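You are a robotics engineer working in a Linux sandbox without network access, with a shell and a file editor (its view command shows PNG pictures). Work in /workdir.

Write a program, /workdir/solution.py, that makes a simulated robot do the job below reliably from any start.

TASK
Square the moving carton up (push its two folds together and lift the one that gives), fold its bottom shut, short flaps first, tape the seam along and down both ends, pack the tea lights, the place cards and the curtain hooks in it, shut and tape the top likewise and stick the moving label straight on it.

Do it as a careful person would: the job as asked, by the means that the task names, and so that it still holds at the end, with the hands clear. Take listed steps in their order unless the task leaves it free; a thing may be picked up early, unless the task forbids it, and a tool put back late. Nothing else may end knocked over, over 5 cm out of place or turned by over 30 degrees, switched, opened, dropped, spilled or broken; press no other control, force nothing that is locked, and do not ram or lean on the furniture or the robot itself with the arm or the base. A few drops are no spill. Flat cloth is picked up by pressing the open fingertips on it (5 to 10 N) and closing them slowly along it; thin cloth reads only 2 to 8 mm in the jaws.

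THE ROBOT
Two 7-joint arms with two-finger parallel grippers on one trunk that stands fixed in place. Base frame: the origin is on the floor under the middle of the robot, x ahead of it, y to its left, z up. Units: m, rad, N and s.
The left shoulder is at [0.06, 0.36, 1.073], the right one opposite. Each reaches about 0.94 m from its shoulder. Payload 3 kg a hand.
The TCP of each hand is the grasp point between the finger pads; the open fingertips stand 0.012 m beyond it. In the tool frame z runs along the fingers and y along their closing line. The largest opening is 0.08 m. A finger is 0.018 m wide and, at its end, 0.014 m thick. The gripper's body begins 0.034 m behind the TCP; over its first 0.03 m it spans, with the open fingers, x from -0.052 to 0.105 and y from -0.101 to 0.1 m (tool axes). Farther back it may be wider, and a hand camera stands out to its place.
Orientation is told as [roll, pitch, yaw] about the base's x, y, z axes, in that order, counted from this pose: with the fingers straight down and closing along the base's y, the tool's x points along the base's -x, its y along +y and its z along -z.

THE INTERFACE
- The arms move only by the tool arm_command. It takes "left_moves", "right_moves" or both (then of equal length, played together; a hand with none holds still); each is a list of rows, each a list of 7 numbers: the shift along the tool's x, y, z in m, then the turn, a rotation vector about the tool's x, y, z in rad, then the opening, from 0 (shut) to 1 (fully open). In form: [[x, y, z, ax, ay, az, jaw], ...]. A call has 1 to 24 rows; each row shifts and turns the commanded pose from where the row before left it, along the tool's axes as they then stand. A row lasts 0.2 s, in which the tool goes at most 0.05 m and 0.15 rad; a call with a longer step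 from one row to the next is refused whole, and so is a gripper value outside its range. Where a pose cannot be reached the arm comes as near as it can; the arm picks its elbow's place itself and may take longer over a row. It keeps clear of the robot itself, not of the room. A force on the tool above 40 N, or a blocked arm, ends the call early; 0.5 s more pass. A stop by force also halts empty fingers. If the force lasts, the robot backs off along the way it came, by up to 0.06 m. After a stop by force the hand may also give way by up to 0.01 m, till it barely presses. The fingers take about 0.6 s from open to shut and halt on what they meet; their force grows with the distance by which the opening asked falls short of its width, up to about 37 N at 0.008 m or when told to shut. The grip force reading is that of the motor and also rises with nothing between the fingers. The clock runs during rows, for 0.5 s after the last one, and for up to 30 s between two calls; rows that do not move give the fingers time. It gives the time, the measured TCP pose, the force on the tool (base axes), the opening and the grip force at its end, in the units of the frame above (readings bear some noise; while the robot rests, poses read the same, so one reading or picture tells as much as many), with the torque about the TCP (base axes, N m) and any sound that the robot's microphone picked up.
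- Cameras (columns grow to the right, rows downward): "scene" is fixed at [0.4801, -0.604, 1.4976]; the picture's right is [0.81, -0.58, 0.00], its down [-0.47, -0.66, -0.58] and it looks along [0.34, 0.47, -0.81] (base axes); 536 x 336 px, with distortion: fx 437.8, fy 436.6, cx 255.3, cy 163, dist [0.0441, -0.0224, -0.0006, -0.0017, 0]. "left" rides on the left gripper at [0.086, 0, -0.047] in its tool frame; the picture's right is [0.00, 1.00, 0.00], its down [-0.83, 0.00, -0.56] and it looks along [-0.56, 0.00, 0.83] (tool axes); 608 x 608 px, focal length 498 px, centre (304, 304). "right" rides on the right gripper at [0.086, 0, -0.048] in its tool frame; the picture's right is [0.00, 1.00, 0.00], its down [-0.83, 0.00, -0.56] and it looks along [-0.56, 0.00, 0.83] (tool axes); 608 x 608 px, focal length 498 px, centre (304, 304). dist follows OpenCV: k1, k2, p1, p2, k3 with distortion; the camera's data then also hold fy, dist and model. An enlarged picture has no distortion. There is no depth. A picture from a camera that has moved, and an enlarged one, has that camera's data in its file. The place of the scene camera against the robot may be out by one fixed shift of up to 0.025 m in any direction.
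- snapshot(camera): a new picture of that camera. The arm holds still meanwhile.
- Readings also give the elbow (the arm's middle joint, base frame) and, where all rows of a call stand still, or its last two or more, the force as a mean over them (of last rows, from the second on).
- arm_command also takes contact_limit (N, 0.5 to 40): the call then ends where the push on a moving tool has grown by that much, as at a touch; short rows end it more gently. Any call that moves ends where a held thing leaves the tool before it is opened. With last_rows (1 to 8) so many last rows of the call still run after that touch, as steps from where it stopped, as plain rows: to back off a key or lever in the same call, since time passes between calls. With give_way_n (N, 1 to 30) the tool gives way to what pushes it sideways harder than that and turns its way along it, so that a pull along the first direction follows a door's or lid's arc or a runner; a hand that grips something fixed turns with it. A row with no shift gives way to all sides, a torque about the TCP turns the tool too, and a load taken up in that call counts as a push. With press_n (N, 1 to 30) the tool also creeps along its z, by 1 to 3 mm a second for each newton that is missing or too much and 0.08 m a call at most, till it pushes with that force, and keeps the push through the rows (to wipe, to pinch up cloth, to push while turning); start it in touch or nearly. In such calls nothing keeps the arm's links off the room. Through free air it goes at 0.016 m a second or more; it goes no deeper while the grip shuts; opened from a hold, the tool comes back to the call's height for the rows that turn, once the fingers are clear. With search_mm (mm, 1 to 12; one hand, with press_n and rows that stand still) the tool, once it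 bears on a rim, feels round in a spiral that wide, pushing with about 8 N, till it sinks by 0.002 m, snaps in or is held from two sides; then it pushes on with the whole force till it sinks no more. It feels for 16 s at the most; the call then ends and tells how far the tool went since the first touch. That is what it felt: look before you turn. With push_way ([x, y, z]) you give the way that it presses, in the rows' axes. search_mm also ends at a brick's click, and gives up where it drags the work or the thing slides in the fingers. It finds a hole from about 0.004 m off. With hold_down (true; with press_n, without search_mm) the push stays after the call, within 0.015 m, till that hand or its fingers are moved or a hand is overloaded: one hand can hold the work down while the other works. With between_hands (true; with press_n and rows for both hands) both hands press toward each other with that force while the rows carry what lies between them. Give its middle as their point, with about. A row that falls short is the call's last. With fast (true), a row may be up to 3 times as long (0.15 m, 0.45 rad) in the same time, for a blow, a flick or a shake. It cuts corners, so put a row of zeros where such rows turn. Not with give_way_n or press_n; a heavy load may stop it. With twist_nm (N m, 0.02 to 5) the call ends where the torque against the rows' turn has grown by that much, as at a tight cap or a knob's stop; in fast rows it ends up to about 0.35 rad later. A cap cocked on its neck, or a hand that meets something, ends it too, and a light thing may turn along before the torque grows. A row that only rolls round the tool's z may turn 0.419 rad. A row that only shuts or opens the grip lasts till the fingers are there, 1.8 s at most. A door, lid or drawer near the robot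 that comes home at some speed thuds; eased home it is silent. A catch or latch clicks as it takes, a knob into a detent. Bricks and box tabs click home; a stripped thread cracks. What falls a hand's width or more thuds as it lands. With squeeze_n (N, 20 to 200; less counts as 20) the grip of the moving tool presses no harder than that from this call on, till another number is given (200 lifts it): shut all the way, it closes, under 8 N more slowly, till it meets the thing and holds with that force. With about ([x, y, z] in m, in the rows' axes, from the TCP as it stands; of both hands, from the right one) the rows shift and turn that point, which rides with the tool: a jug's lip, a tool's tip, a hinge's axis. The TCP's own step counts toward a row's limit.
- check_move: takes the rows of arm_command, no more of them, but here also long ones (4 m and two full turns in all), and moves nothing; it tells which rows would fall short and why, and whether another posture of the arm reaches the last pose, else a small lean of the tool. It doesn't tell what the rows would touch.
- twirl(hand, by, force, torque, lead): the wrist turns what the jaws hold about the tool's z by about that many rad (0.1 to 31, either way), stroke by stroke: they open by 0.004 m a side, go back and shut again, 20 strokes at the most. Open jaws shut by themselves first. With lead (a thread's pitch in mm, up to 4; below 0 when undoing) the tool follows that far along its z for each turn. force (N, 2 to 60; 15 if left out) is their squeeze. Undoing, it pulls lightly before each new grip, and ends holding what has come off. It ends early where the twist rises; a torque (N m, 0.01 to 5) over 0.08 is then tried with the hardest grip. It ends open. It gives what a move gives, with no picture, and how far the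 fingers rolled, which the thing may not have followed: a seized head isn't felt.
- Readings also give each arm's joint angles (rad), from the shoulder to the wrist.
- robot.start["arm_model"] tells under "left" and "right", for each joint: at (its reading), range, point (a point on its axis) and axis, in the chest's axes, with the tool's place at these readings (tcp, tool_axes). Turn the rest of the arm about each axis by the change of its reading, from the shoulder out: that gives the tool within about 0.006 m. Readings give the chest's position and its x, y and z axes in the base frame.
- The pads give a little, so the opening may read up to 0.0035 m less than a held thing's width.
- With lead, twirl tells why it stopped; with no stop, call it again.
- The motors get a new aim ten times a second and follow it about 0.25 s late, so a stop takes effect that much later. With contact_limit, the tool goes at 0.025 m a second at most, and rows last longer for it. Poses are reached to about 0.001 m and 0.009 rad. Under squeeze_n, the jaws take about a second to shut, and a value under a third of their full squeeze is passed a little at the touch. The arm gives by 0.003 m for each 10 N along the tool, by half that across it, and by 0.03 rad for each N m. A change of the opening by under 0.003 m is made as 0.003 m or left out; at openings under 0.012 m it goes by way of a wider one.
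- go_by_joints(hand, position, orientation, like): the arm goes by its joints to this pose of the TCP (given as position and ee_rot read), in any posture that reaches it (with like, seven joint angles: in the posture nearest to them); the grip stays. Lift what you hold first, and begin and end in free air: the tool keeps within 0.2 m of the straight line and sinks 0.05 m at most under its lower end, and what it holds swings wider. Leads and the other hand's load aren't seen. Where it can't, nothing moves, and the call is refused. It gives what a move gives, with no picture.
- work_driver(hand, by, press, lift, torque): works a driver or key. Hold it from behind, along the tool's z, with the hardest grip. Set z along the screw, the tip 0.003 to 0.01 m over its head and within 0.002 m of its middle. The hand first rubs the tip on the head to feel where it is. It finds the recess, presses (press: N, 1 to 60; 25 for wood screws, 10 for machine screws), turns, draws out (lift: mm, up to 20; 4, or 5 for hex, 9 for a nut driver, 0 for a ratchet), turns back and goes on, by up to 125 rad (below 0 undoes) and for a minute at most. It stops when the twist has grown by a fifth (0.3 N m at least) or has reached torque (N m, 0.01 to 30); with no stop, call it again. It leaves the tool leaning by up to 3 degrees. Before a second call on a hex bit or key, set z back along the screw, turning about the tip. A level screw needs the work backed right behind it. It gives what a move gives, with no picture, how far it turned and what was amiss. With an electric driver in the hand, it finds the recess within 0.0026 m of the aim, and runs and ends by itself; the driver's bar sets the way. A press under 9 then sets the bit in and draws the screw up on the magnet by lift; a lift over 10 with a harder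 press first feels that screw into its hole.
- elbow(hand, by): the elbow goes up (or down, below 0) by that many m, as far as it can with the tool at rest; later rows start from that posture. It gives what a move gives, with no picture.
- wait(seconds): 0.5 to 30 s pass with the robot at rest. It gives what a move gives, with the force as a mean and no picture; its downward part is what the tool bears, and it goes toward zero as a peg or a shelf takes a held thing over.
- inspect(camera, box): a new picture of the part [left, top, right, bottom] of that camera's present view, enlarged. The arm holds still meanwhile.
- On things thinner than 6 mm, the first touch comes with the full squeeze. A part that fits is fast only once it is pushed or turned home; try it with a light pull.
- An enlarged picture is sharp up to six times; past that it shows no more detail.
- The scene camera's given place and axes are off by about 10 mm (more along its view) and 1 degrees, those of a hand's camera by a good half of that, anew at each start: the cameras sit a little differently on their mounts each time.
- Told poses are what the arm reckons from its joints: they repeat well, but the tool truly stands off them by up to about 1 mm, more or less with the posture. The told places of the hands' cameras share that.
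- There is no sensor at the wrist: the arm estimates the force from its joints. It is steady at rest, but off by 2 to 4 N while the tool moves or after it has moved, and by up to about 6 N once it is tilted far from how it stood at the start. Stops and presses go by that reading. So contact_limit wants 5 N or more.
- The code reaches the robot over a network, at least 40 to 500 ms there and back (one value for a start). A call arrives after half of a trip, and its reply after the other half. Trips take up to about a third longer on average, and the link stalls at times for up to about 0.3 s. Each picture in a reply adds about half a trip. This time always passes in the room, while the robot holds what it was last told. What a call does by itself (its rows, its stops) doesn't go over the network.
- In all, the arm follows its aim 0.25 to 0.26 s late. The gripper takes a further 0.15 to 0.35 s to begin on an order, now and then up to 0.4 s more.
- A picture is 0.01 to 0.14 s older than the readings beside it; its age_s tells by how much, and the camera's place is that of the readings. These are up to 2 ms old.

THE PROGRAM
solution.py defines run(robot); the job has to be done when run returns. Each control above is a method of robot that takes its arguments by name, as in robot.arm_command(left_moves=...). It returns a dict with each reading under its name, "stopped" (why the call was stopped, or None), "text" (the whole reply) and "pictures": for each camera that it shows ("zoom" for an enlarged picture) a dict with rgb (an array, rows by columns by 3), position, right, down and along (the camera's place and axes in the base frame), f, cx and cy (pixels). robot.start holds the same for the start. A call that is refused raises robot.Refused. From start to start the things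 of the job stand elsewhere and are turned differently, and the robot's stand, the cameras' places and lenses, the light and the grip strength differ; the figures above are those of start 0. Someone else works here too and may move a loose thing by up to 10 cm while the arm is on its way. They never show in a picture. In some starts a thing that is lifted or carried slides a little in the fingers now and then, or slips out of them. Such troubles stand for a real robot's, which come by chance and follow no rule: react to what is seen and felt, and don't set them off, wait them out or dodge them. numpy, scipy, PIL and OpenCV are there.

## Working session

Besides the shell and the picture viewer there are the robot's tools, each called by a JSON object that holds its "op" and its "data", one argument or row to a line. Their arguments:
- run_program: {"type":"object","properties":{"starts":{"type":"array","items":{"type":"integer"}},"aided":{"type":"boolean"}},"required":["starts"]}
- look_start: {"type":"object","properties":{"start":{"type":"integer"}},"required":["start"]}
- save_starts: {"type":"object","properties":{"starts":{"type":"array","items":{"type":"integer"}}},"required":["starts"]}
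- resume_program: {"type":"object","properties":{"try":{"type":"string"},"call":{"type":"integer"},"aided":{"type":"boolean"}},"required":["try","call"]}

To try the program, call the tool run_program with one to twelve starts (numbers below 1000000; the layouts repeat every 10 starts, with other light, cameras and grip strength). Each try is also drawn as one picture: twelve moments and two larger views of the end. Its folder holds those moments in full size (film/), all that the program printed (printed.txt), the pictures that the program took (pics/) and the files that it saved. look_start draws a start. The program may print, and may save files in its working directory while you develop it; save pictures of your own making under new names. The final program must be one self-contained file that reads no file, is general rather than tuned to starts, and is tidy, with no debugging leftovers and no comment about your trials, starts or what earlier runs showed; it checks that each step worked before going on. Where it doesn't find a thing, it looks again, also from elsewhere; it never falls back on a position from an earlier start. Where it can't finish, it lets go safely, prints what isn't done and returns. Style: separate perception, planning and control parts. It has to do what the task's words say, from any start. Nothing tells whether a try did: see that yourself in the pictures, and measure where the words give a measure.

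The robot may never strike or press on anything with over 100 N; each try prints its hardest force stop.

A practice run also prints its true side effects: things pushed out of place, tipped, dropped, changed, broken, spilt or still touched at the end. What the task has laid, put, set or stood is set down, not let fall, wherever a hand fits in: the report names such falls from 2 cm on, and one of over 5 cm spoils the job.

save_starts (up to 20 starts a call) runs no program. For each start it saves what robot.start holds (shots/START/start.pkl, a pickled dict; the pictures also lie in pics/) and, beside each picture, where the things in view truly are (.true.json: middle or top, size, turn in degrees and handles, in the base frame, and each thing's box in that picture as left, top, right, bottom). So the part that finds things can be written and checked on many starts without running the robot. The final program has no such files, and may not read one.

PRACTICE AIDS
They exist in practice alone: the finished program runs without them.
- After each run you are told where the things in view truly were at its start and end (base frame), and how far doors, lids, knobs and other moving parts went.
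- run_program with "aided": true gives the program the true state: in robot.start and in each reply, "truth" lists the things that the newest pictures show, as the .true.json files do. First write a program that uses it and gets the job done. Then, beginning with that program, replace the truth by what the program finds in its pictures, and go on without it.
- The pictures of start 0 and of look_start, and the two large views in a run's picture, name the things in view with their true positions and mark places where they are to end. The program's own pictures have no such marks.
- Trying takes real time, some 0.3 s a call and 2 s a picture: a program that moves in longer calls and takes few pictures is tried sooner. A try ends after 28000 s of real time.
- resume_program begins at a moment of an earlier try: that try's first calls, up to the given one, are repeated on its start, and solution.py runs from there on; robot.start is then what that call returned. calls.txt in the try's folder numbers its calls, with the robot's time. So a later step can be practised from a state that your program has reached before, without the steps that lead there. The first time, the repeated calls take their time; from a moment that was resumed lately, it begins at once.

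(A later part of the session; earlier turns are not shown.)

```bash
cd /workdir && cat dev/src/3_control.py dev/src/4_job.py
```

```text
# ---------------------------------------------------------------------------
# Control
# ---------------------------------------------------------------------------

class Trouble(Exception):
    """A step did not go as planned."""


class Arms:
    """Moves the hands along waypoints and tells when they do not get there."""

    ZERO_AXES = np.diag([-1.0, 1.0, -1.0])
    ROWS_PER_CALL = 24

    def __init__(self, robot):
        self.robot = robot
        self.reply = robot.start
        self.posture = {hand: list(robot.start[hand + '_joint angles']) for hand in HANDS}
        self.aim = {hand: self.pose(hand) for hand in HANDS}
        self.jaw = {hand: min(1.0, self.gap(hand) / OPENING) for hand in HANDS}
        self.adrift = set()
        self.heard = ''

    def pose(self, hand):
        turn = Rotation.from_euler('xyz', self.reply[hand + '_ee_rot']).as_matrix()
        return frame(self.reply[hand + '_position'], turn @ self.ZERO_AXES)

    def gap(self, hand):
        return self.reply[hand + '_finger_gap']

    def force(self, hand):
        return np.array(self.reply[hand + '_force'], float)

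    def take(self, reply):
        self.reply = reply
        self.heard += ' '.join(line for line in reply['text'].splitlines() if 'heard' in line)
        return reply

    def listen(self):
        """The sounds since the last call of this method."""
        heard, self.heard = self.heard, ''
        return heard

    def _rows(self, paths, speed, turn_speed):
        """Rows that lead each hand through its waypoints, the hands keeping in step."""
        rows = {hand: [] for hand in paths}
        for index in range(max(map(len, paths.values()))):
            legs = {}
            for hand, path in paths.items():
                goal = path[min(index, len(path) - 1)]
                goal, jaw = goal if isinstance(goal, tuple) else (goal, self.jaw[hand])
                legs[hand] = self.aim[hand], goal, self.jaw[hand], jaw
                self.aim[hand], self.jaw[hand] = goal, jaw
            count = max(1, *(int(np.ceil(max(np.divide(apart(*leg[:2]), (speed, turn_speed)))))
                             for leg in legs.values()))
            for hand, (start, goal, first_jaw, jaw) in legs.items():
                step = (place(goal) - place(start)) / count
                turn = turn_between(start, goal) / count
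                for row in range(count):
                    axes = between(start, goal, row / count)[:3, :3]
                    opening = first_jaw + (jaw - first_jaw) * (row + 1) / count
                    rows[hand].append([*(step @ axes), *turn, np.clip(opening, 0, 1)])
        return rows

    def move(self, left=None, right=None, speed=0.045, turn_speed=8.0, hold=0, jaws=None, slack=0.005, **options):
        """Follow waypoints, each a pose or (pose, jaw); the speeds are per row.

        With a contact_limit it returns whether a touch ended the move. Any other
        stop, and a hand that falls short, raise Trouble.
        """
        paths = {hand: path if isinstance(path, list) else [path]
                 for hand, path in zip(HANDS, (left, right)) if path is not None}
        for hand, jaw in (jaws or {}).items():
            self.jaw[hand] = jaw
            paths.setdefault(hand, [self.aim[hand]])
        rows = self._rows(paths, speed, turn_speed)
        for hand in rows:
            rows[hand] = np.array(rows[hand] + [[0] * 6 + [self.jaw[hand]]] * hold, float)
        count = len(next(iter(rows.values())))
        for part in np.array_split(np.arange(count), -(-count // self.ROWS_PER_CALL)):
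            moves = {hand + '_moves': rows[hand][part].tolist() for hand in rows}
            stopped = self.take(self.robot.arm_command(**moves, **options))['stopped']
            if stopped:
                self._settle(rows)
                if 'contact_limit' in options and 'contact' in stopped:
                    return True
                raise Trouble(f'the arm stopped: {stopped}')
        for hand in self.adrift & set(rows):
            self.aim[hand] = self.pose(hand)
            self.adrift.remove(hand)
        if 'press_n' in options:
            self._settle(rows)
        for hand in rows:
            distance, angle = apart(self.pose(hand), self.aim[hand])
            load = norm(self.force(hand))
            if distance > slack + 0.0008 * load or angle > 600 * slack + 0.4 * load:
                self._settle([hand])
                raise Trouble(f'the {hand} hand fell short by {distance:.3f} m and {angle:.0f} degrees')
        return False

    def together(self, grips, **options):
        """Move both hands through waypoints that give a pose for each."""
        self.move(*([grip[hand] for grip in grips] for hand in HANDS), **options)

    def _settle(self, hands):
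        """Go on from where the hands stand; since a load shifts them, do so once more after the next move."""
        for hand in hands:
            self.aim[hand] = self.pose(hand)
            self.adrift.add(hand)

    def trim(self):
        """With both hands at rest in free air, take up what they stand off their aims."""
        self.aim = {hand: self.pose(hand) for hand in HANDS}

    def grip(self, hand, jaw):
        """Open or shut the fingers and tell the gap that they come to."""
        self.move(jaws={hand: jaw}, hold=3)
        return self.gap(hand)

    def swing(self, hand, pose):
        """Go to a pose in free air by the joints, in the arm's usual posture."""
        angles = Rotation.from_matrix(pose[:3, :3] @ self.ZERO_AXES).as_euler('xyz')
        try:
            self.take(self.robot.go_by_joints(hand=hand, position=place(pose).tolist(),
                                              orientation=angles.tolist(), like=self.posture[hand]))
        except self.robot.Refused as refusal:
            raise Trouble(f'the {hand} arm cannot get there: {refusal}') from refusal
        if self.reply['stopped']:
            self._settle([hand])
            raise Trouble(f'the arm stopped: {self.reply["stopped"]}')
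        self.aim[hand] = pose
        self.adrift.discard(hand)

    def wait(self, seconds):
        self.take(self.robot.wait(seconds=seconds))

    def picture(self, hand):
        return self.robot.snapshot(camera=hand)['pictures'][hand]


# ---------------------------------------------------------------------------
# The job
# ---------------------------------------------------------------------------

SURVEY = [{'left': ((0.76, 0.10, 0.76), 0, 58, 0.52), 'right': ((0.76, -0.42, 0.76), -35, 55, 0.48)},
          {'left': ((0.76, 0.12, 0.76), 40, 55, 0.45), 'right': ((0.78, -0.34, 0.76), 0, 56, 0.55)},
          {'left': ((0.74, 0.02, 0.76), -50, 70, 0.46), 'right': ((0.74, -0.25, 0.76), 50, 70, 0.48)},
          {'left': ((0.86, -0.05, 0.80), -20, 45, 0.52), 'right': ((0.86, -0.28, 0.80), 20, 45, 0.52)},
          {'left': ((0.78, -0.05, 0.76), -55, 44, 0.55), 'right': ((0.78, -0.25, 0.76), 55, 44, 0.55)}]
ASIDE = shift(0.45, 0.5, 1.15) @ down(-X)
SPLAYED = {LEFT: -28, RIGHT: -28}
SETTING_TIME = 20  # s: a fold that is held springs back less


class Job:
    def __init__(self, robot):
        self.arms = Arms(robot)
        self.mount = {hand: np.eye(4) for hand in HANDS}
        self.scene = self.flat = self.carton = self.work = None
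        self.packed = []

    def steps(self):
        return [('look round', self.survey),
                ('square the carton up', self.square_up),
                ('turn the carton to the working place', self.turn_to_work),
                ('fold the bottom shut', self.fold_flaps),
                ('tape the bottom', self.tape),
                ('turn the carton over', self.turn_over),
                ('spread the long flaps', self.splay),
                ('pack the three packs', self.pack),
                ('fold the top shut', self.fold_flaps),
                ('tape the top', self.tape),
                ('stick the label on', self.label)]

    # -- looking

    def look(self, *hands):
        state = {hand: (self.arms.pose(hand), self.arms.gap(hand)) for hand in HANDS}
        return [View(self.arms.picture(hand), hand, state, self.mount[hand]) for hand in hands or HANDS]

    def lookout(self, hand, height=0.14):
        """Where a hand waits, with the working place in view."""
        return vantage(hand, place(self.work) + height * Z, 47)

    def park(self, *hands):
        for hand in hands or HANDS:
            self.arms.swing(hand, self.lookout(hand))

    def see_carton(self, *hands, guess=None):
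        self.carton = find_carton(self.look(*hands), guess or self.carton)
        return self.carton

    def survey(self):
        views = []
        for spots in SURVEY:
            self.arms.together([{hand: viewpoint(*spots[hand]) for hand in HANDS}], hold=1)
            views += self.look()
        self.mount, _ = calibrate(views)
        for view in views:
            view.remount(self.mount[view.hand])
        self.scene, self.flat = find_scene(views), find_flat(views, None)
        self.work = plan_work_place(self.scene)

    # -- squaring up

    def see_flat(self):
        self.arms.together([{hand: vantage(hand, place(self.flat), 52, 0.52) for hand in HANDS}],
                           jaws=dict.fromkeys(HANDS, 1.0), hold=1)
        self.flat = find_flat(self.look(), self.flat)

    def drag_flat(self, goal):
        press = shift(z=0.014) @ down(-X)
        self.arms.move(right=[raised(self.flat @ press, 0.15), raised(self.flat @ press, 0.02)])
        self.arms.move(right=self.flat @ press, speed=0.005, hold=6, press_n=8)
        held = inv(self.flat) @ self.arms.aim['right']
        self.arms.move(right=goal @ held, speed=0.008, turn_speed=2.5, press_n=8)
        self.arms.move(right=raised(self.arms.aim['right'], 0.15))
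        self.flat = goal

    def square_up(self):
        arms = self.arms
        self.see_flat()
        for _ in range(3):
            goal = plan_flat_place(self.flat, self.scene)
            if np.allclose(goal, self.flat):
                break
            self.drag_flat(goal)
            self.see_flat()
        flat, wide = self.flat, FLAT_WIDTH + 0.011
        arms.together([flat_grip(flat, wide + 0.01, height=0.14), flat_grip(flat, wide, height=0.016)],
                      jaws={'left': 0.6, 'right': 0.0}, hold=3)
        arms.trim()
        arms.together([flat_grip(flat, wide)], speed=0.008)
        arms.together([flat_grip(flat, 0.347)], speed=0.003)
        arms.together([flat_grip(flat, 0.347, lift=0.085)], speed=0.003)
        spot = plan_standing_spot(self.work, self.scene)
        path = opening_path(flat, spot)
        arms.together(path[:6], speed=0.012, turn_speed=4.5)
        arms.together(path[6:], speed=0.008)
        firm = diagonal(OVERFOLD) - 0.009
        arms.together([level_grip(spot, ROLLING_HEIGHT, firm, 0)], speed=0.003, hold=2)
        arms.together([level_grip(spot, ROLLING_HEIGHT, firm, roll) for roll in span(10, 90, 10)], turn_speed=5)
        arms.together([level_grip(spot, STANDING + 0.003, firm)], speed=0.012, hold=2)
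        arms.together([level_grip(spot, STANDING + 0.001, diagonal(90) + 0.012)], speed=0.008, hold=2)
        arms.together([level_grip(spot, STANDING + 0.2, diagonal(90) + 0.03, 60)], slack=0.05)
        self.park()
        self.see_carton(guess=Carton(spot @ shift(z=STANDING) @ rz(54)))

    def turn_to_work(self, slack=0.012):
        arms = self.arms
        for _ in range(3):
            carton, goal = self.carton, self.work @ shift(z=STANDING)
            distance, angle = apart(carton.pose, goal)
            if distance < slack and angle < 300 * slack:
                return
            grip = carton.flap_box(RIGHT).pose @ shift(z=0.015) @ down(-X)
            arms.move(right=[raised(grip, 0.09), grip], jaws={'right': 0.5})
            arms.grip('right', 0.0)
            held = inv(carton.pose) @ grip
            arms.move(right=[between(carton.pose, goal, share) @ held for share in span(0, 1, 0.15)],
                      speed=0.015, turn_speed=4.5, hold=2)
            arms.grip('right', 0.5)
            arms.move(right=raised(arms.aim['right'], 0.1))
            self.park('right')
            self.see_carton(guess=replace(carton, pose=goal))
        raise Trouble('the carton does not stay at the working place')

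    # -- flaps

    def crease(self, flap):
        approach, arc = crease_path(self.carton, flap)
        self.arms.move(right=approach, jaws={'right': 0.0})
        self.arms.move(right=arc, speed=0.008)
        self.arms.wait(SETTING_TIME)
        self.arms.move(right=raised(arc[-1], 0.15), speed=0.025)
        self.park('right')
        self.see_carton(guess=self.carton.folded({flap: 59}))

    def tuck_short_flaps(self):
        """Hold the short flaps down and catch them under the left long flap."""
        arms, face = self.arms, self.carton.face
        arms.move(right=[short_flap_hold(face, 0.15), short_flap_hold(face, 0.06)], jaws={'right': 1.0})
        arms.move(right=short_flap_hold(face), speed=0.008, hold=2)
        face = self.see_carton('left', guess=self.carton.folded({NEAR: 90, FAR: 90})).face
        approach = beside_long_flap(face, 'left')
        arms.move(left=approach, jaws={'left': 0.0})
        arms.move(left=[long_flap_push(face, 'left', angle) for angle in span(self.carton.upper[LEFT] - 10, 75, 5)], speed=0.008)
        arms.wait(SETTING_TIME)
        arms.move(left=[long_flap_push(face, 'left', 45), long_flap_push(face, 'left', 20), *approach[::-1]], speed=0.02)
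        arms.move(right=[fingertips(face, 0, -0.015, 0.03, -27), fingertips(face, 0, -0.025, 0.15, -27)], speed=0.02)
        self.park()
        self.see_carton(guess=self.carton.folded({NEAR: 86, FAR: 86, LEFT: 38}))

    def fold_long_flaps(self):
        """Press the left long flap flat, which holds the carton, and push the right one over."""
        arms, face = self.arms, self.carton.face
        press = [long_flap_press(face, angle) for angle in span(self.carton.upper[LEFT], 90, 5)]
        above = [raised(long_flap_press(face, self.carton.upper[LEFT], 0.03), 0.08),
                 long_flap_press(face, self.carton.upper[LEFT], 0.015)]
        arms.move(left=above, jaws={'left': 0.6})
        arms.move(left=press + [long_flap_press(face, 90, -0.0025)], speed=0.006, hold=2)
        approach = beside_long_flap(face, 'right')
        arms.move(right=approach, jaws={'right': 0.0})
        arms.move(right=[long_flap_push(face, 'right', angle) for angle in span(self.carton.upper[RIGHT] - 10, 88, 5)], speed=0.008)
        arms.wait(SETTING_TIME)
        arms.move(right=[long_flap_push(face, 'right', angle) for angle in (60, 45, 25)] + approach[::-1], speed=0.02)
        arms.move(left=press[::-2] + above[::-1], speed=0.015)
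        self.park()
        self.see_carton(guess=self.carton.folded({LEFT: 50, RIGHT: 50}))

    def fold_flaps(self):
        for flap in (FAR, NEAR):
            self.crease(flap)
        if not self.packed:
            self.turn_to_work(0.025)
        self.tuck_short_flaps()
        if not self.packed:
            self.turn_to_work(0.02)
        self.fold_long_flaps()

    # -- taping

    def take_gun(self):
        arms = self.arms
        grip = self.scene.gun @ GUN_GRIP
        arms.move(right=viewpoint(apply(self.scene.gun, (-0.05, -0.13, 0)), heading(self.scene.gun) + 90, 58, 0.36),
                  jaws={'right': 0.8}, hold=1)
        self.scene.gun = find_gun(self.look('right'), self.scene.gun)
        grip = self.scene.gun @ GUN_GRIP
        arms.move(right=[raised(grip, 0.15), raised(grip, 0.05)])
        arms.move(right=grip, speed=0.02)
        arms.grip('right', 0.0)
        arms.move(right=raised(grip, 0.02), speed=0.005)
        arms.move(right=raised(grip, 0.2), speed=0.025)

    def put_gun_back(self, held):
        arms = self.arms
        home = self.scene.gun @ held
        arms.move(right=[raised(home, 0.26), raised(home, 0.025)], speed=0.03, turn_speed=6)
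        arms.move(right=raised(home, -0.002), speed=0.005, hold=2)
        arms.grip('right', 0.7)
        arms.move(right=raised(home, 0.22))

    def tape(self):
        arms = self.arms
        self.take_gun()
        held, face = GUN_GRIP, self.carton.face

        def gun(x, height, slant):
            return gun_at(face, x, height, slant) @ held

        arms.move(right=[shift(y=-0.15) @ gun(0.08, 0.12, 40), gun(END + 0.012, 0.08, 75),
                         gun(END + 0.012, 0.04, UPRIGHT)], speed=0.03, turn_speed=6, hold=1)
        views = self.look('left')
        held = inv(find_gun(views, arms.pose('right') @ inv(held), carried=True)) @ arms.pose('right')
        self.carton = find_carton(views, self.carton)
        face = self.carton.face
        first = min(self.carton.upper[LEFT], self.carton.upper[RIGHT], 42)
        arms.move(left=[shift(y=0.08) @ long_flap_hold(face, first, 0.07)[0], long_flap_hold(face, first, 0.05),
                        long_flap_hold(face, first, 0.012)])
        arms.move(left=[long_flap_hold(face, angle) for angle in span(first, 90, 8)] + [long_flap_hold(face, 90, -0.008)],
                  speed=0.005, hold=2)
        arms.move(right=[gun(END + 0.012, 0.04, UPRIGHT), gun(END + 0.01, LEG, UPRIGHT)], speed=0.02)
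        arms.move(right=gun(*TAPE_START), speed=0.003, hold=3)
        arms.move(right=[gun(*station) for station in TAPE_OVER_FAR_END], speed=0.004, hold=2)
        arms.move(left=[long_flap_hold(face, 90, 0.05), shift(y=0.1) @ long_flap_hold(face, 90, 0.12)[0]], speed=0.03)
        self.park('left')
        face = self.see_carton('left', guess=self.carton.folded(dict.fromkeys(FLAPS, 90))).face
        arms.move(left=[shift(y=0.08) @ side_hold(face, 0.1), side_hold(face, 0.02)], jaws={'left': 1.0})
        arms.move(left=side_hold(face, -0.004), speed=0.005, hold=2)
        for station in TAPE_ALONG + TAPE_DOWN_NEAR_END:
            arms.move(right=gun(*station), speed=0.005, hold=2)
        arms.move(right=[gun(*station) for station in TAPE_PARTING], speed=0.012, hold=2)
        arms.move(left=[side_hold(face, 0.03), shift(y=0.08) @ side_hold(face, 0.1)])
        self.park('left')
        arms.move(right=shift(y=-0.2) @ gun(0.0, 0.06, 40), speed=0.03)
        self.put_gun_back(held)
        self.park('right')
        self.see_carton()

    # -- turning over

    def turn_over(self):
        arms, work = self.arms, self.work
        ground = self.carton.pose @ shift(z=-STANDING)
        arms.together([wall_grip(ground, 0, 0.1, 0.04), wall_grip(ground, 0, 0, 0.03), wall_grip(ground, 0, 0, 0.008)],
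                      jaws=dict.fromkeys(HANDS, 0.5))
        arms.together([wall_grip(ground, 0, 0, -0.006)], speed=0.005, hold=2)
        arms.together([wall_grip(ground, 0, 0.012, -0.006), wall_grip(work, 0, 0.012, -0.006)], speed=0.01)
        arms.together([wall_grip(work, roll, 0.012, -0.006) for roll in span(10, 90, 10)] + [wall_grip(work, 90, 0, -0.006)],
                      speed=0.01, turn_speed=6, hold=2)
        arms.together([wall_grip(work, 90, 0, 0.012)], speed=0.01)
        arms.together([wall_grip(work, 90, 0, 0.012, True)])
        arms.together([wall_grip(work, 90, 0, -0.006, True)], speed=0.005, hold=2)
        arms.together([wall_grip(work, roll, 0.012, -0.006, True) for roll in span(90, 180, 10)], speed=0.01, turn_speed=6)
        arms.together([wall_grip(work, 180, 0, -0.006, True)], speed=0.005, hold=2)
        arms.together([wall_grip(work, 180, 0, 0.02, True)], speed=0.01)
        arms.together([wall_grip(work, 180, 0.18, 0.04, True)])
        self.park()
        self.see_carton(guess=Carton(work @ shift(z=CLOSED), self.carton.corner, lower=(90,) * 4))

    # -- packing

    def splay(self):
        self.bring_near('tea lights')
        arms, face = self.arms, self.carton.face
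        arms.together([splay_grip(face, 0.1, 0.16), splay_grip(face, 0.055, 0.11), splay_grip(face, 0.055, 0.06)],
                      jaws=dict.fromkeys(HANDS, 0.0))
        arms.together([splay_grip(face, *spot) for spot in ((0.08, 0.06), (0.10, 0.056), (0.115, 0.048), (0.128, 0.036))],
                      speed=0.01, hold=2)
        arms.together([splay_grip(face, 0.10, 0.06), splay_grip(face, 0.10, 0.16)], speed=0.02)
        self.park()
        self.see_carton(guess=self.carton.folded(SPLAYED))

    def grasp_for(self, hand, name, carton=None):
        obstacles = self.scene.obstacles(without=name) + (carton or self.carton).boxes()
        if hand == 'right':
            return plan_grasp(hand, self.scene.packs[name], obstacles, (PACK_LEAN,))
        return plan_grasp(hand, self.scene.packs[name], obstacles, (0, 15, -15, 25, -25), (0, 8, -8))

    def pick(self, hand, name):
        arms = self.arms
        grasp = self.grasp_for(hand, name)
        jaw = (PACK_SIZES[name][1] + 0.02) / OPENING
        if hand == 'right':
            arms.swing('left', ASIDE)
        arms.swing(hand, raised(grasp, 0.22))
        arms.move(**{hand: raised(grasp, 0.085)}, jaws={hand: 1.0}, hold=1)
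        self.scene.packs[name] = find_pack(self.look(hand), name, self.scene.packs[name])
        grasp = self.grasp_for(hand, name)
        arms.move(**{hand: [(raised(grasp, 0.04), jaw), grasp]}, speed=0.015)
        arms.grip(hand, 0.0)
        return grasp

    def bring_near(self, name):
        """If the right hand cannot take a pack from beside the spread flaps, put it where it can."""
        arms, splayed = self.arms, self.carton.folded(SPLAYED)
        if self.grasp_for('right', name, splayed) is not None:
            return
        hand = 'left' if self.grasp_for('left', name) is not None else 'right'
        grasp = self.pick(hand, name)
        pack = self.scene.packs[name]
        obstacles = self.scene.obstacles(without=name)[1:] + splayed.boxes()
        goal = plan_relay(hand, pack, grasp, self.scene.board, obstacles)
        there = goal.pose @ inv(pack.pose) @ grasp
        above = raised(grasp, 0.11)
        arms.move(**{hand: [above, *turning_way(hand, above, raised(there, 0.11)), raised(there, 0.015)]},
                  speed=0.025, turn_speed=7)
        arms.move(**{hand: there}, speed=0.005, hold=1)
        arms.grip(hand, (pack.size[1] + 0.02) / OPENING)
        arms.move(**{hand: raised(there, 0.2)})
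        self.scene.packs[name] = goal
        self.park(*HANDS[::-1] if hand == 'right' else ['left'])

    def pack(self):
        arms = self.arms
        for name in PACK_SIZES:
            self.bring_near(name)
            grasp = self.pick('right', name)
            under = PACK_SIZES['place cards'][2] - 0.002 if 'place cards' in self.packed else 0
            path = stow_path(self.carton, name, under)
            above = grasp.copy()
            above[2, 3] = path[0][2, 3]
            arms.move(right=[above, *turning_way('right', above, path[0])], speed=0.03, turn_speed=6)
            arms.move(right=path[1:], speed=0.01, turn_speed=4.5, hold=1)
            arms.grip('right', (PACK_SIZES[name][1] + 0.009) / OPENING)
            arms.move(right=[path[-1] @ shift(z=-0.018), *path[-3::-1]], speed=0.015, turn_speed=6)
            del self.scene.packs[name]
            self.packed.append(name)
            self.park()
            self.see_carton()

    # -- labelling

    def label(self):
        arms = self.arms
        arms.move(left=viewpoint(place(self.scene.label), -20, 52, 0.3), jaws={'left': 1.0}, hold=1)
        self.scene.label = find_label(self.look('left'), self.scene.label)
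        end = self.scene.label @ shift(-LABEL_SIZE[0] / 2)
        arms.move(left=[label_grip(end, -0.025, 0.1), label_grip(end, -0.025, 0)], jaws={'left': 0.35})
        arms.move(left=label_grip(end, 0.011, 0), speed=0.01)
        arms.move(left=(label_grip(end, 0.011, 0.006), 0.0), speed=0.002, hold=3)
        arms.move(left=label_grip(end, 0.011 + 0.072, 0.12), speed=0.005)
        surface = self.carton.face @ shift(0, 0.04, CLOSED - FACE)
        arms.move(left=[label_grip(end, 0.0, 0.2), label_grip(surface, 0.006, 0.14), label_grip(surface, 0.006, 0.095)],
                  speed=0.025, hold=2)
        self.look('right')
        arms.swing('right', label_dab(surface @ shift(y=-0.2), 0.08, 0.12))
        arms.move(left=[label_grip(surface, *spot) for spot in ((0.006, 0.085), (-0.02, 0.064), (-0.033, 0.032), (-0.038, 0.02))],
                  speed=0.005, hold=2)
        arms.move(right=[label_dab(surface, 0.07, 0.06), label_dab(surface, 0.03, 0.01)], jaws={'right': 0.4}, speed=0.03)
        arms.move(right=label_dab(surface, 0.03, -0.004), speed=0.004, hold=2)
        arms.move(left=[(label_grip(surface, -0.037, 0.026), 0.1), (label_grip(surface, -0.036, 0.03), 0.2)], speed=0.005, hold=3)
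        arms.move(left=label_grip(surface, -0.065, 0.03), speed=0.003)
        arms.move(left=[shift(y=0.15) @ label_grip(surface, -0.065, 0.04), shift(y=0.22) @ label_grip(surface, -0.065, 0.14)], speed=0.03)
        self.park('left')
        for x in (0.045, 0.015, -0.015, -0.045):
            arms.move(right=[raised(arms.aim['right'], 0.012), label_dab(surface, x, 0.008)], speed=0.015)
            arms.move(right=label_dab(surface, x, -0.004), speed=0.004, hold=1)
        arms.move(right=raised(arms.aim['right'], 0.15))
        self.park('right')
        self.look()
```

```bash
cd /workdir && for s in 30 31 39 32 33 34 37 38 36; do echo "--- $s"; grep -n "square_up\|flat \|carton" runs/071_start$s/log.txt | head -16 | cut -c1-200; done
```

```text
--- 30
2:  flat (0.732 -0.207 0.740|-4) 
3:== 1 square the carton up (call 16, 20 s)
4:  flat (0.732 -0.207 0.740|-4) guess (0.732 -0.207 0.740|-4)
7:  flat (0.697 -0.216 0.740|-12) guess (0.692 -0.217 0.740|-14)
10:  flat (0.689 -0.216 0.740|-12) guess (0.687 -0.216 0.740|-12)
11:   #36 square_up:942  | p17 c[ 0.706 -0.138  0.742] y-102 t0 w[2, 2] tea [0.657, 0.07] 
12:   #38 square_up:945  | p18 c[ 0.706 -0.138  0.742] y-102 t0 w[2, 2] tea [0.657, 0.07] 
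13:   #40 square_up:946  l F[ 3 27  4] e[ 6 15  0] r F[ -4 -27   1] e[ -2 -15   1] | p19 c[ 0.709 -0.138  0.742] y-102 t0 w[2, 2] tea [0.657, 0.07] 
14:   #43 square_up:947  | p20 c[ 0.704 -0.152  0.742] y-102 t0 w[34, 34] tea [0.657, 0.07] 
15:   #46 square_up:950  | p21 c[ 0.594 -0.128  0.903] y-72 t34 w[84, 84] tea [0.657, 0.07] 
16:   #48 square_up:951  l F[-10  15   1] e[-3  5  1] r F[ 10 -18  -4] e[  3 -11   0] | p22 c[ 0.716 -0.182  0.915] y-40 t71 w[135, 135] tea [0.657, 0.07] 
17:   #50 square_up:953  l F[-14  22   1] e[-4  8  0] r F[ 14 -24  -4] e[  5 -16   0] | p23 c[ 0.716 -0.183  0.914] y-40 t71 w[135, 135] tea [0.657, 0.07] 
18:   #52 square_up:954  l F[-4 19  5] e[2 9 1] r F[  4 -21  -8] e[  2 -13  -3] | p24 c[ 0.583 -0.208  0.903] y-69 t40 w[135, 135] tea [0.657, 0.07] 
19:   #54 square_up:955  l F[-10  29  10] e[ 0 13  3] r F[  2 -25  22] e[  3 -11  10] | p25 c[ 0.595 -0.209  0.799] y-66 t31 w[135, 135] tea [0.657, 0.07] 
20:   #56 square_up:956  | p26 c[ 0.588 -0.195  0.742] y-69 t0 w[92, 92] tea [0.657, 0.07] 
21:   #58 square_up:957  | p27 c[ 0.588 -0.195  0.742] y-69 t0 w[92, 92] tea [0.657, 0.07] 
--- 31
2:  flat (0.732 -0.220 0.740|-3) 
3:== 1 square the carton up (call 16, 17 s)
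4:  flat (0.732 -0.220 0.740|-3) guess (0.732 -0.220 0.740|-3)
7:  flat (0.733 -0.227 0.740|-3) guess (0.732 -0.230 0.740|-3)
8:   #29 square_up:942  | p15 c[ 0.737 -0.147  0.742] y-93 t0 w[2, 2] tea [0.671, 0.053] 
9:   #31 square_up:945  | p16 c[ 0.737 -0.147  0.742] y-93 t0 w[2, 2] tea [0.671, 0.053] 
10:   #33 square_up:946  l F[-2 28  3] e[ 5 15  0] r F[ -1 -28  -1] e[ -1 -16   2] | p17 c[ 0.738 -0.148  0.742] y-93 t0 w[2, 2] tea [0.671, 0.053] 
11:   #36 square_up:947  l F[-1  7  0] e[1 3 0] | p18 c[ 0.733 -0.161  0.742] y-93 t0 w[34, 34] tea [0.671, 0.053] 
12:   #39 square_up:950  | p19 c[ 0.673 -0.202  0.888] y-66 t41 w[84, 84] tea [0.671, 0.053] 
13:   #41 square_up:951  l F[-8 29 -2] e[ 2 14 -2] r F[  5 -28  -7] e[  3 -18   0] | p20 c[ 0.735 -0.258  0.909] y-73 t102 w[114, 114] tea [0.671, 0.053] 
14:   #43 square_up:953  l F[-8 32 -1] e[ 3 15 -2] r F[  5 -32  -7] e[  3 -20   0] | p21 c[ 0.736 -0.261  0.91 ] y-74 t104 w[117, 117] tea [0.671, 0.053] 
15:   #45 square_up:954  l F[-1  8  1] e[ 1  5 -1] r F[  1 -11  -8] e[ 0 -5 -1] | p22 c[ 0.642 -0.272  0.879] y-75 t58 w[133, 133] tea [0.671, 0.053] 
16:   #47 square_up:955  l F[-1 11  0] e[ 2  7 -3] r F[  0 -12  -3] e[ 1 -6  1] | p23 c[ 0.593 -0.292  0.796] y-74 t28 w[135, 135] tea [0.671, 0.053] 
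17:   #49 square_up:956  | p24 c[ 0.27  -0.203  0.208] y-111 t141 w[] tea [0.671, 0.059] thud
18:   #51 square_up:957  r F[ 0  0 -8] e[ 0  0 -1] | p25 c[ 0.27  -0.203  0.208] y-111 t141 w[] tea [0.671, 0.059] 
19:  carton (0.303 -0.278 0.793|69) off [-213  300] corner 45 [None, None, None, None] tilt 141
--- 39
2:  flat (0.726 -0.211 0.740|1) 
3:== 1 square the carton up (call 16, 22 s)
4:  flat (0.726 -0.211 0.740|1) guess (0.726 -0.211 0.740|1)
7:  flat (0.659 -0.229 0.740|-12) guess (0.656 -0.231 0.740|-14)
9:  flat (0.661 -0.230 0.740|-16) guess (0.659 -0.229 0.740|-17)
10:   #36 square_up:942  | p17 c[ 0.683 -0.153  0.742] y-106 t0 w[2, 2] tea [0.657, 0.054] 
11:   #38 square_up:945  | p18 c[ 0.683 -0.153  0.742] y-106 t0 w[2, 2] tea [0.657, 0.054] 
12:   #40 square_up:946  l F[ 9 26  3] e[ 7 15  0] r F[-10 -29  -2] e[ -3 -15   0] | p19 c[ 0.682 -0.152  0.742] y-106 t0 w[2, 2] tea [0.657, 0.054] 
13:   #43 square_up:947  l F[3 6 3] e[2 3 0] | p20 c[ 0.677 -0.165  0.742] y-106 t0 w[34, 34] tea [0.657, 0.054] 
14:   #46 square_up:950  | p21 c[ 0.624 -0.12   0.904] y-75 t34 w[84, 84] tea [0.657, 0.054] 
15:   #48 square_up:951  l F[-3  6  1] e[1 1 0] | p22 c[ 0.636 -0.165  0.901] y-76 t48 w[135, 135] tea [0.657, 0.054] 
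16:   #50 square_up:953  l F[-6 14  0] e[1 5 0] r F[  5 -11  -4] e[ 3 -7  0] | p23 c[ 0.637 -0.166  0.901] y-76 t48 w[135, 135] tea [0.657, 0.054] 
17:   #52 square_up:954  l F[-5 14  1] e[ 2  6 -1] r F[  2 -12  -3] e[ 3 -6 -1] | p24 c[ 0.559 -0.184  0.985] y-124 t90 w[135, 135] tea [0.657, 0.054] 
18:   #54 square_up:955  l F[-5 13  1] e[ 2  6 -1] r F[  3 -12  -1] e[ 2 -7  0] | p25 c[ 0.559 -0.185  0.875] y-124 t90 w[135, 135] tea [0.657, 0.054] 
19:   #56 square_up:956  | p26 c[ 0.559 -0.152  0.871] y-113 t90 w[99, 99] tea [0.657, 0.054] 
20:   #58 square_up:957  | p27 c[ 0.559 -0.152  0.871] y-113 t90 w[99, 99] tea [0.657, 0.054] 
--- 32
2:  flat (0.755 -0.310 0.740|0) 
3:== 1 square the carton up (call 16, 18 s)
4:  flat (0.755 -0.310 0.740|0) guess (0.755 -0.310 0.740|0)
7:  flat (0.689 -0.319 0.740|10) guess (0.675 -0.320 0.740|20)
10:  flat (0.685 -0.319 0.740|12) guess (0.679 -0.319 0.740|20)
12:  flat (0.684 -0.320 0.740|13) guess (0.685 -0.319 0.740|22)
13:   #42 square_up:942  | p19 c[ 0.666 -0.242  0.742] y-77 t0 w[2, 2] tea [0.65, -0.03] 
14:   #44 square_up:945  | p20 c[ 0.666 -0.242  0.742] y-77 t0 w[2, 2] tea [0.65, -0.03] 
15:   #46 square_up:946  l F[-11  31  11] e[ 2 13  1] r F[  7 -30   0] e[  1 -18   5] | p21 c[ 0.67  -0.244  0.742] y-77 t0 w[4, 4] tea [0.655, -0.04] 
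16:   #49 square_up:947  l F[1 7 3] e[1 3 1] | p22 c[ 0.67  -0.255  0.743] y-77 t1 w[33, 33] tea [0.654, -0.047] 
17:   #52 square_up:950  | p23 c[ 0.651 -0.278  0.903] y-91 t34 w[85, 85] tea [0.654, -0.049] 
18:   #54 square_up:951  r F[ 0 -7 -1] e[ 0 -3  0] | p24 c[ 0.649 -0.325  0.901] y-91 t48 w[135, 135] tea [0.654, -0.049] 
19:   #56 square_up:953  l F[ 2 11 -2] e[2 5 0] r F[  2 -15  -1] e[ 0 -8  1] | p25 c[ 0.65  -0.326  0.901] y-92 t48 w[135, 135] tea [0.654, -0.049] 
20:   #58 square_up:954  l F[ 4 12 -2] e[ 5  5 -2] r F[ -1 -14   1] e[ 0 -7  0] | p26 c[ 0.569 -0.322  0.982] y-140 t89 w[135, 135] tea [0.654, -0.049] 
21:   #60 square_up:955  l F[ 6 12 -3] e[ 3  5 -1] r F[ -2 -12   1] e[ 0 -7  1] | p27 c[ 0.568 -0.322  0.872] y-140 t90 w[135, 135] tea [0.654, -0.049] 
22:   #62 square_up:956  | p28 c[ 0.579 -0.284  0.871] y-130 t90 w[99, 99] tea [0.654, -0.021] 
--- 33
2:  flat (0.724 -0.256 0.740|7) 
3:== 1 square the carton up (call 16, 18 s)
4:  flat (0.724 -0.256 0.740|7) guess (0.724 -0.256 0.740|7)
7:  flat (0.725 -0.250 0.740|2) guess (0.724 -0.246 0.740|-3)
10:  flat (0.726 -0.243 0.740|-1) guess (0.725 -0.240 0.740|-3)
13:  flat (0.727 -0.235 0.740|-1) guess (0.726 -0.233 0.740|-1)
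14:   #43 square_up:942  | p19 c[ 0.728 -0.155  0.742] y-91 t0 w[2, 2] tea [0.664, 0.078] 
15:   #45 square_up:945  | p20 c[ 0.728 -0.155  0.742] y-91 t0 w[2, 2] tea [0.664, 0.078] 
16:   #47 square_up:946  l F[-1 34  3] e[ 6 15 -1] r F[  2 -32   0] e[ -1 -17   2] | p21 c[ 0.729 -0.156  0.742] y-91 t0 w[2, 2] tea [0.664, 0.078] 
17:   #50 square_up:947  l F[ 1 10  1] e[ 1  2 -1] | p22 c[ 0.726 -0.17   0.742] y-91 t0 w[35, 35] tea [0.664, 0.078] 
18:   #53 square_up:950  | p23 c[ 0.649 -0.179  0.903] y-89 t34 w[85, 85] tea [0.664, 0.078] 
19:   #55 square_up:951  l F[-1  7  0] e[ 1  1 -1] r F[-1 -8  1] e[ 0 -3  1] | p24 c[ 0.649 -0.225  0.901] y-90 t48 w[135, 135] tea [0.664, 0.078] 
20:   #57 square_up:953  l F[-2 14  0] e[ 2  5 -1] r F[ -1 -16   1] e[ 1 -8  1] | p25 c[ 0.65  -0.226  0.901] y-90 t48 w[135, 135] tea [0.664, 0.078] 
21:   #59 square_up:954  l F[ 0 15  0] e[ 3  5 -2] r F[ -1 -12   3] e[ 0 -7  1] | p26 c[ 0.588 -0.222  1.004] y-140 t90 w[135, 135] tea [0.664, 0.078] 
22:   #61 square_up:955  l F[ 0 12  0] e[ 3  6 -2] r F[ -2 -14   2] e[ 0 -7  1] | p27 c[ 0.588 -0.222  0.893] y-140 t90 w[135, 135] tea [0.664, 0.078] 
23:   #63 square_up:956  | p28 c[ 0.596 -0.189  0.871] y-130 t90 w[100, 100] tea [0.664, 0.082] 
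--- 34
2:  flat (0.791 -0.355 0.740|-4) 
3:== 1 square the carton up (call 16, 21 s)
4:  flat (0.791 -0.355 0.740|-4) guess (0.791 -0.355 0.740|-4)
7:  flat (0.669 -0.373 0.740|6) guess (0.661 -0.375 0.740|6)
10:  flat (0.659 -0.373 0.740|5) guess (0.659 -0.373 0.740|6)
13:  flat (0.668 -0.375 0.740|14) guess (0.669 -0.373 0.740|20)
14:   #42 square_up:942  | p19 c[ 0.649 -0.297  0.742] y-76 t0 w[2] tea [0.705, -0.086] 
15:   #44 square_up:945  | p20 c[ 0.649 -0.297  0.742] y-76 t0 w[2] tea [0.705, -0.086] 
16:   #46 square_up:946  l F[-12  36   8] e[ 2 13  0] r F[  7 -36   2] e[  1 -19   6] | p21 c[ 0.651 -0.3    0.742] y-76 t0 w[4] tea [0.705, -0.086] 
17:   #49 square_up:947  l F[-1  7  2] e[0 2 0] r F[ 0 -4  2] e[ 0 -3  2] | p22 c[ 0.651 -0.312  0.742] y-76 t0 w[35] tea [0.705, -0.086] 
18:   #52 square_up:950  | p23 c[ 0.657 -0.27   0.904] y-81 t34 w[85, 85] tea [0.705, -0.086] 
19:   #54 square_up:951  r F[ 2 -2  0] e[ 0 -4  2] | p24 c[ 0.664 -0.317  0.901] y-81 t47 w[135, 135] tea [0.705, -0.086] 
20:   #56 square_up:953  l F[-3 13  2] e[1 5 0] r F[  4 -10   0] e[ 1 -8  2] | p25 c[ 0.665 -0.318  0.901] y-81 t47 w[135, 135] tea [0.705, -0.086] 
21:   #58 square_up:954  l F[ 0 13  1] e[ 4  5 -1] r F[  3 -10   0] e[ 1 -8  1] | p26 c[ 0.589 -0.327  0.987] y-130 t90 w[135, 135] tea [0.705, -0.086] 
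22:   #60 square_up:955  l F[ 0 14  2] e[3 5 0] r F[  2 -12  -1] e[ 1 -8  2] | p27 c[ 0.588 -0.327  0.877] y-130 t90 w[135, 135] tea [0.705, -0.086] 
23:   #62 square_up:956  | p28 c[ 0.592 -0.299  0.871] y-119 t90 w[99, 99] tea [0.705, -0.086] 
--- 37
2:  flat (0.722 -0.317 0.740|-8) 
3:== 1 square the carton up (call 16, 18 s)
4:  flat (0.722 -0.317 0.740|-8) guess (0.722 -0.317 0.740|-8)
7:  flat (0.645 -0.317 0.740|4) guess (0.632 -0.317 0.740|12)
10:  flat (0.645 -0.317 0.740|5) guess (0.645 -0.317 0.740|14)
13:  flat (0.628 -0.317 0.740|8) guess (0.625 -0.317 0.740|10)
14:   #42 square_up:942  | p19 c[ 0.617 -0.238  0.742] y-82 t0 w[2, 2] tea [0.66, -0.034] 
15:   #44 square_up:945  | p20 c[ 0.617 -0.238  0.742] y-82 t0 w[2, 2] tea [0.66, -0.034] 
16:   #46 square_up:946  l F[-7 31  7] e[ 3 13  1] r F[  5 -31  -1] e[  0 -17   4] | p21 c[ 0.621 -0.239  0.742] y-82 t0 w[3, 3] tea [0.66, -0.034] 
17:   #49 square_up:947  | p22 c[ 0.62  -0.252  0.742] y-82 t0 w[34, 34] tea [0.66, -0.034] 
18:   #52 square_up:950  | p23 c[ 0.637 -0.288  0.904] y-90 t34 w[84, 84] tea [0.66, -0.034] 
19:   #54 square_up:951  r F[  0 -10   1] e[ 0 -2  1] | p24 c[ 0.636 -0.334  0.901] y-91 t48 w[135, 135] tea [0.66, -0.034] 
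20:   #56 square_up:953  l F[ 0 10 -4] e[3 5 0] r F[  1 -16   0] e[ 0 -7  0] | p25 c[ 0.637 -0.334  0.901] y-91 t48 w[135, 135] tea [0.66, -0.034] 
21:   #58 square_up:954  l F[ 2  9 -6] e[ 5  5 -1] r F[ -1 -14   2] e[-1 -6  1] | p26 c[ 0.559 -0.33   0.987] y-141 t90 w[135, 135] tea [0.66, -0.034] 
22:   #60 square_up:955  l F[ 2  9 -4] e[ 4  5 -2] r F[ -1 -15   2] e[ 0 -7  0] | p27 c[ 0.558 -0.331  0.875] y-140 t90 w[135, 135] tea [0.66, -0.034] 
23:   #62 square_up:956  | p28 c[ 0.566 -0.303  0.871] y-129 t90 w[100, 100] tea [0.661, -0.032] 
--- 38
2:  flat (0.703 -0.299 0.740|-5) 
3:== 1 square the carton up (call 16, 19 s)
4:  flat (0.703 -0.299 0.740|-5) guess (0.703 -0.299 0.740|-5)
7:  flat (0.686 -0.290 0.740|-5) guess (0.683 -0.289 0.740|-5)
10:  flat (0.687 -0.282 0.740|-5) guess (0.686 -0.280 0.740|-5)
11:   #36 square_up:942  | p17 c[ 0.694 -0.202  0.742] y-95 t0 w[2, 2] tea [0.635, 0.021] 
12:   #38 square_up:945  | p18 c[ 0.694 -0.202  0.742] y-95 t0 w[2, 2] tea [0.635, 0.021] 
13:   #40 square_up:946  l F[-1 29  5] e[ 5 15  0] r F[ -2 -31   1] e[ -1 -17   3] | p19 c[ 0.694 -0.203  0.742] y-95 t0 w[2, 2] tea [0.635, 0.021] 
14:   #43 square_up:947  r F[ 0 -6  0] e[ 0 -4  2] | p20 c[ 0.69  -0.216  0.743] y-95 t0 w[33, 33] tea [0.635, 0.021] 
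15:   #46 square_up:950  | p21 c[ 0.629 -0.228  0.904] y-90 t34 w[84, 84] tea [0.635, 0.021] 
16:   #48 square_up:951  l F[-4  8 -2] e[ 0  1 -1] r F[ 2 -9  0] e[-1 -3  1] | p22 c[ 0.63  -0.275  0.901] y-90 t48 w[135, 135] tea [0.635, 0.021] 
17:   #50 square_up:953  l F[-5 16 -1] e[ 2  5 -1] r F[  2 -17  -1] e[ 0 -8  0] | p23 c[ 0.631 -0.276  0.9  ] y-90 t48 w[135, 135] tea [0.635, 0.021] 
18:   #52 square_up:954  l F[-6 16 -1] e[ 3  5 -2] r F[  3 -15   1] e[-1 -7  1] | p24 c[ 0.557 -0.273  0.992] y-140 t90 w[135, 135] tea [0.635, 0.021] 
19:   #54 square_up:955  l F[-4 16 -2] e[ 3  6 -2] r F[  3 -15   2] e[ 0 -7  0] | p25 c[ 0.557 -0.273  0.881] y-140 t90 w[135, 135] tea [0.635, 0.021] 
20:   #56 square_up:956  l F[-6  3  1] e[-1  0  0] | p26 c[ 0.565 -0.244  0.871] y-129 t90 w[100, 100] tea [0.635, 0.03] 
21:   #58 square_up:957  | p27 c[ 0.565 -0.244  0.871] y-129 t90 w[100, 100] tea [0.635, 0.03] 
--- 36
2:  flat (0.748 -0.225 0.740|23) 
3:== 1 square the carton up (call 16, 19 s)
4:  flat (0.748 -0.225 0.740|23) guess (0.748 -0.225 0.740|23)
7:  flat (0.645 -0.226 0.740|17) guess (0.638 -0.225 0.740|18)
10:  flat (0.638 -0.226 0.740|17) guess (0.635 -0.226 0.740|17)
13:  flat (0.630 -0.226 0.740|17) guess (0.628 -0.226 0.740|17)
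14:   #42 square_up:942  | p19 c[ 0.607 -0.149  0.742] y-73 t0 w[2] tea [0.668, 0.057] 
15:   #44 square_up:945  | p20 c[ 0.607 -0.149  0.742] y-73 t0 w[2] tea [0.668, 0.057] 
16:   #46 square_up:946  l F[-17  35  11] e[-2 13 -1] r F[  9 -32   1] e[  3 -18   5] | p21 c[ 0.607 -0.152  0.742] y-73 t0 w[3] tea [0.668, 0.057] 
17:   #48 square_up:947  | p22 c[ 0.608 -0.153  0.747] y-73 t3 w[13] tea [0.668, 0.057] 
18:FAILED Trouble('the arm stopped: stopped in row 15 (left hand): the force on the tool passed its limit at 40 N (the readings are from after the stop); the commanded pose is now the measured one') [
```

```bash
cd /workdir && cat dev/show.py && ls runs/071_start30 runs/071_start30/pics | head -60
```

```text
import sys,glob,os
from PIL import Image, ImageDraw
# usage: show.py size cols run item... ; item = picture number (hand pictures are turned upright), fN = film frame, 'all'
size,cols=int(sys.argv[1]),int(sys.argv[2]); run=sorted(glob.glob('/workdir/runs/%s*'%(sys.argv[3] if sys.argv[3]!='last' else '')))[-1]
fs=[]
for it in sys.argv[4:]:
    crop=None
    if ':' in it: it,c=it.split(':'); crop=[int(x) for x in c.split(',')]
    if it=='all': g=[f for f in sorted(glob.glob(run+'/pics/*.png')) if not os.path.basename(f).startswith('000')]
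    elif it in('left','right','scene','zoom'): g=[f for f in sorted(glob.glob(run+'/pics/*_%s.png'%it)) if not os.path.basename(f).startswith('000')]
    elif it[0]=='f': g=glob.glob(run+'/film/%02d_*.png'%int(it[1:]))
    elif it[0]=='-': g=[sorted(glob.glob(run+'/pics/*.png'))[int(it)]]
    else: g=sorted(glob.glob(run+'/pics/%03d_*.png'%int(it)))
    fs+=[(f,crop) for f in g]
ims=[]
for f,crop in fs:
    im=Image.open(f).convert('RGB')
    if im.width==im.height: im=im.rotate(180)
    if crop: im=im.crop(crop)
    im=im.resize((size,int(size*im.height/im.width)),Image.LANCZOS); ImageDraw.Draw(im).text((3,3),os.path.basename(f)[:-4],fill=(0,255,255)); ims.append(im)
rows=[ims[i:i+cols] for i in range(0,len(ims),cols)]
W=Image.new('RGB',(size*min(cols,len(ims)),sum(max(i.height for i in r) for r in rows))); y=0
for r in rows:
    for k,im in enumerate(r): W.paste(im,(k*size,y))
    y+=max(i.height for i in r)
W.save('/workdir/v/a.png'); print(run,W.size)
runs/071_start30:
calls.txt
film
film.png
log.txt
pics
printed.txt
rec.pkl
solution.py

runs/071_start30/pics:
000_left.json
000_left.png
000_right.json
000_right.png
000_scene.json
000_scene.png
002_left.json
002_left.png
003_right.json
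003_right.png
006_left.json
006_left.png
007_right.json
007_right.png
009_left.json
009_left.png
010_right.json
010_right.png
013_left.json
013_left.png
014_right.json
014_right.png
017_left.json
017_left.png
018_right.json
018_right.png
022_left.json
022_left.png
023_right.json
023_right.png
031_left.json
031_left.png
032_right.json
032_right.png
040_left.json
040_left.png
041_right.json
041_right.png
045_scene.json
045_scene.png
047_scene.json
047_scene.png
049_scene.json
049_scene.png
053_scene.json
053_scene.png
057_scene.json
057_scene.png
059_scene.json
```

```bash
cd /workdir && ls runs/071_start30/pics | grep scene.png | tr '\n' ' '; python3 dev/show.py 536 3 071_start30 53 57 59 61 63 65
```

```text
000_scene.png 045_scene.png 047_scene.png 049_scene.png 053_scene.png 057_scene.png 059_scene.png 061_scene.png 064_scene.png 066_scene.png 068_scene.png 070_scene.png 078_scene.png /workdir/runs/071_start30 (1608, 672)
```

```bash
cd /workdir && python3 dev/show.py 536 3 071_start30 53 57 59 61 64 66 && cp v/a.png v/b.png && ls runs/071_start31/pics | grep scene.png | tr '\n' ' '; ls runs/071_start38/pics | grep scene.png | tr '\n' ' '
```

```text
/workdir/runs/071_start30 (1608, 672)
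000_scene.png 035_scene.png 037_scene.png 039_scene.png 043_scene.png 047_scene.png 049_scene.png 051_scene.png 054_scene.png 056_scene.png 058_scene.png 060_scene.png 101_scene.png 000_scene.png 044_scene.png 046_scene.png 048_scene.png 052_scene.png 056_scene.png 058_scene.png 060_scene.png 063_scene.png 065_scene.png 067_scene.png 069_scene.png 
```

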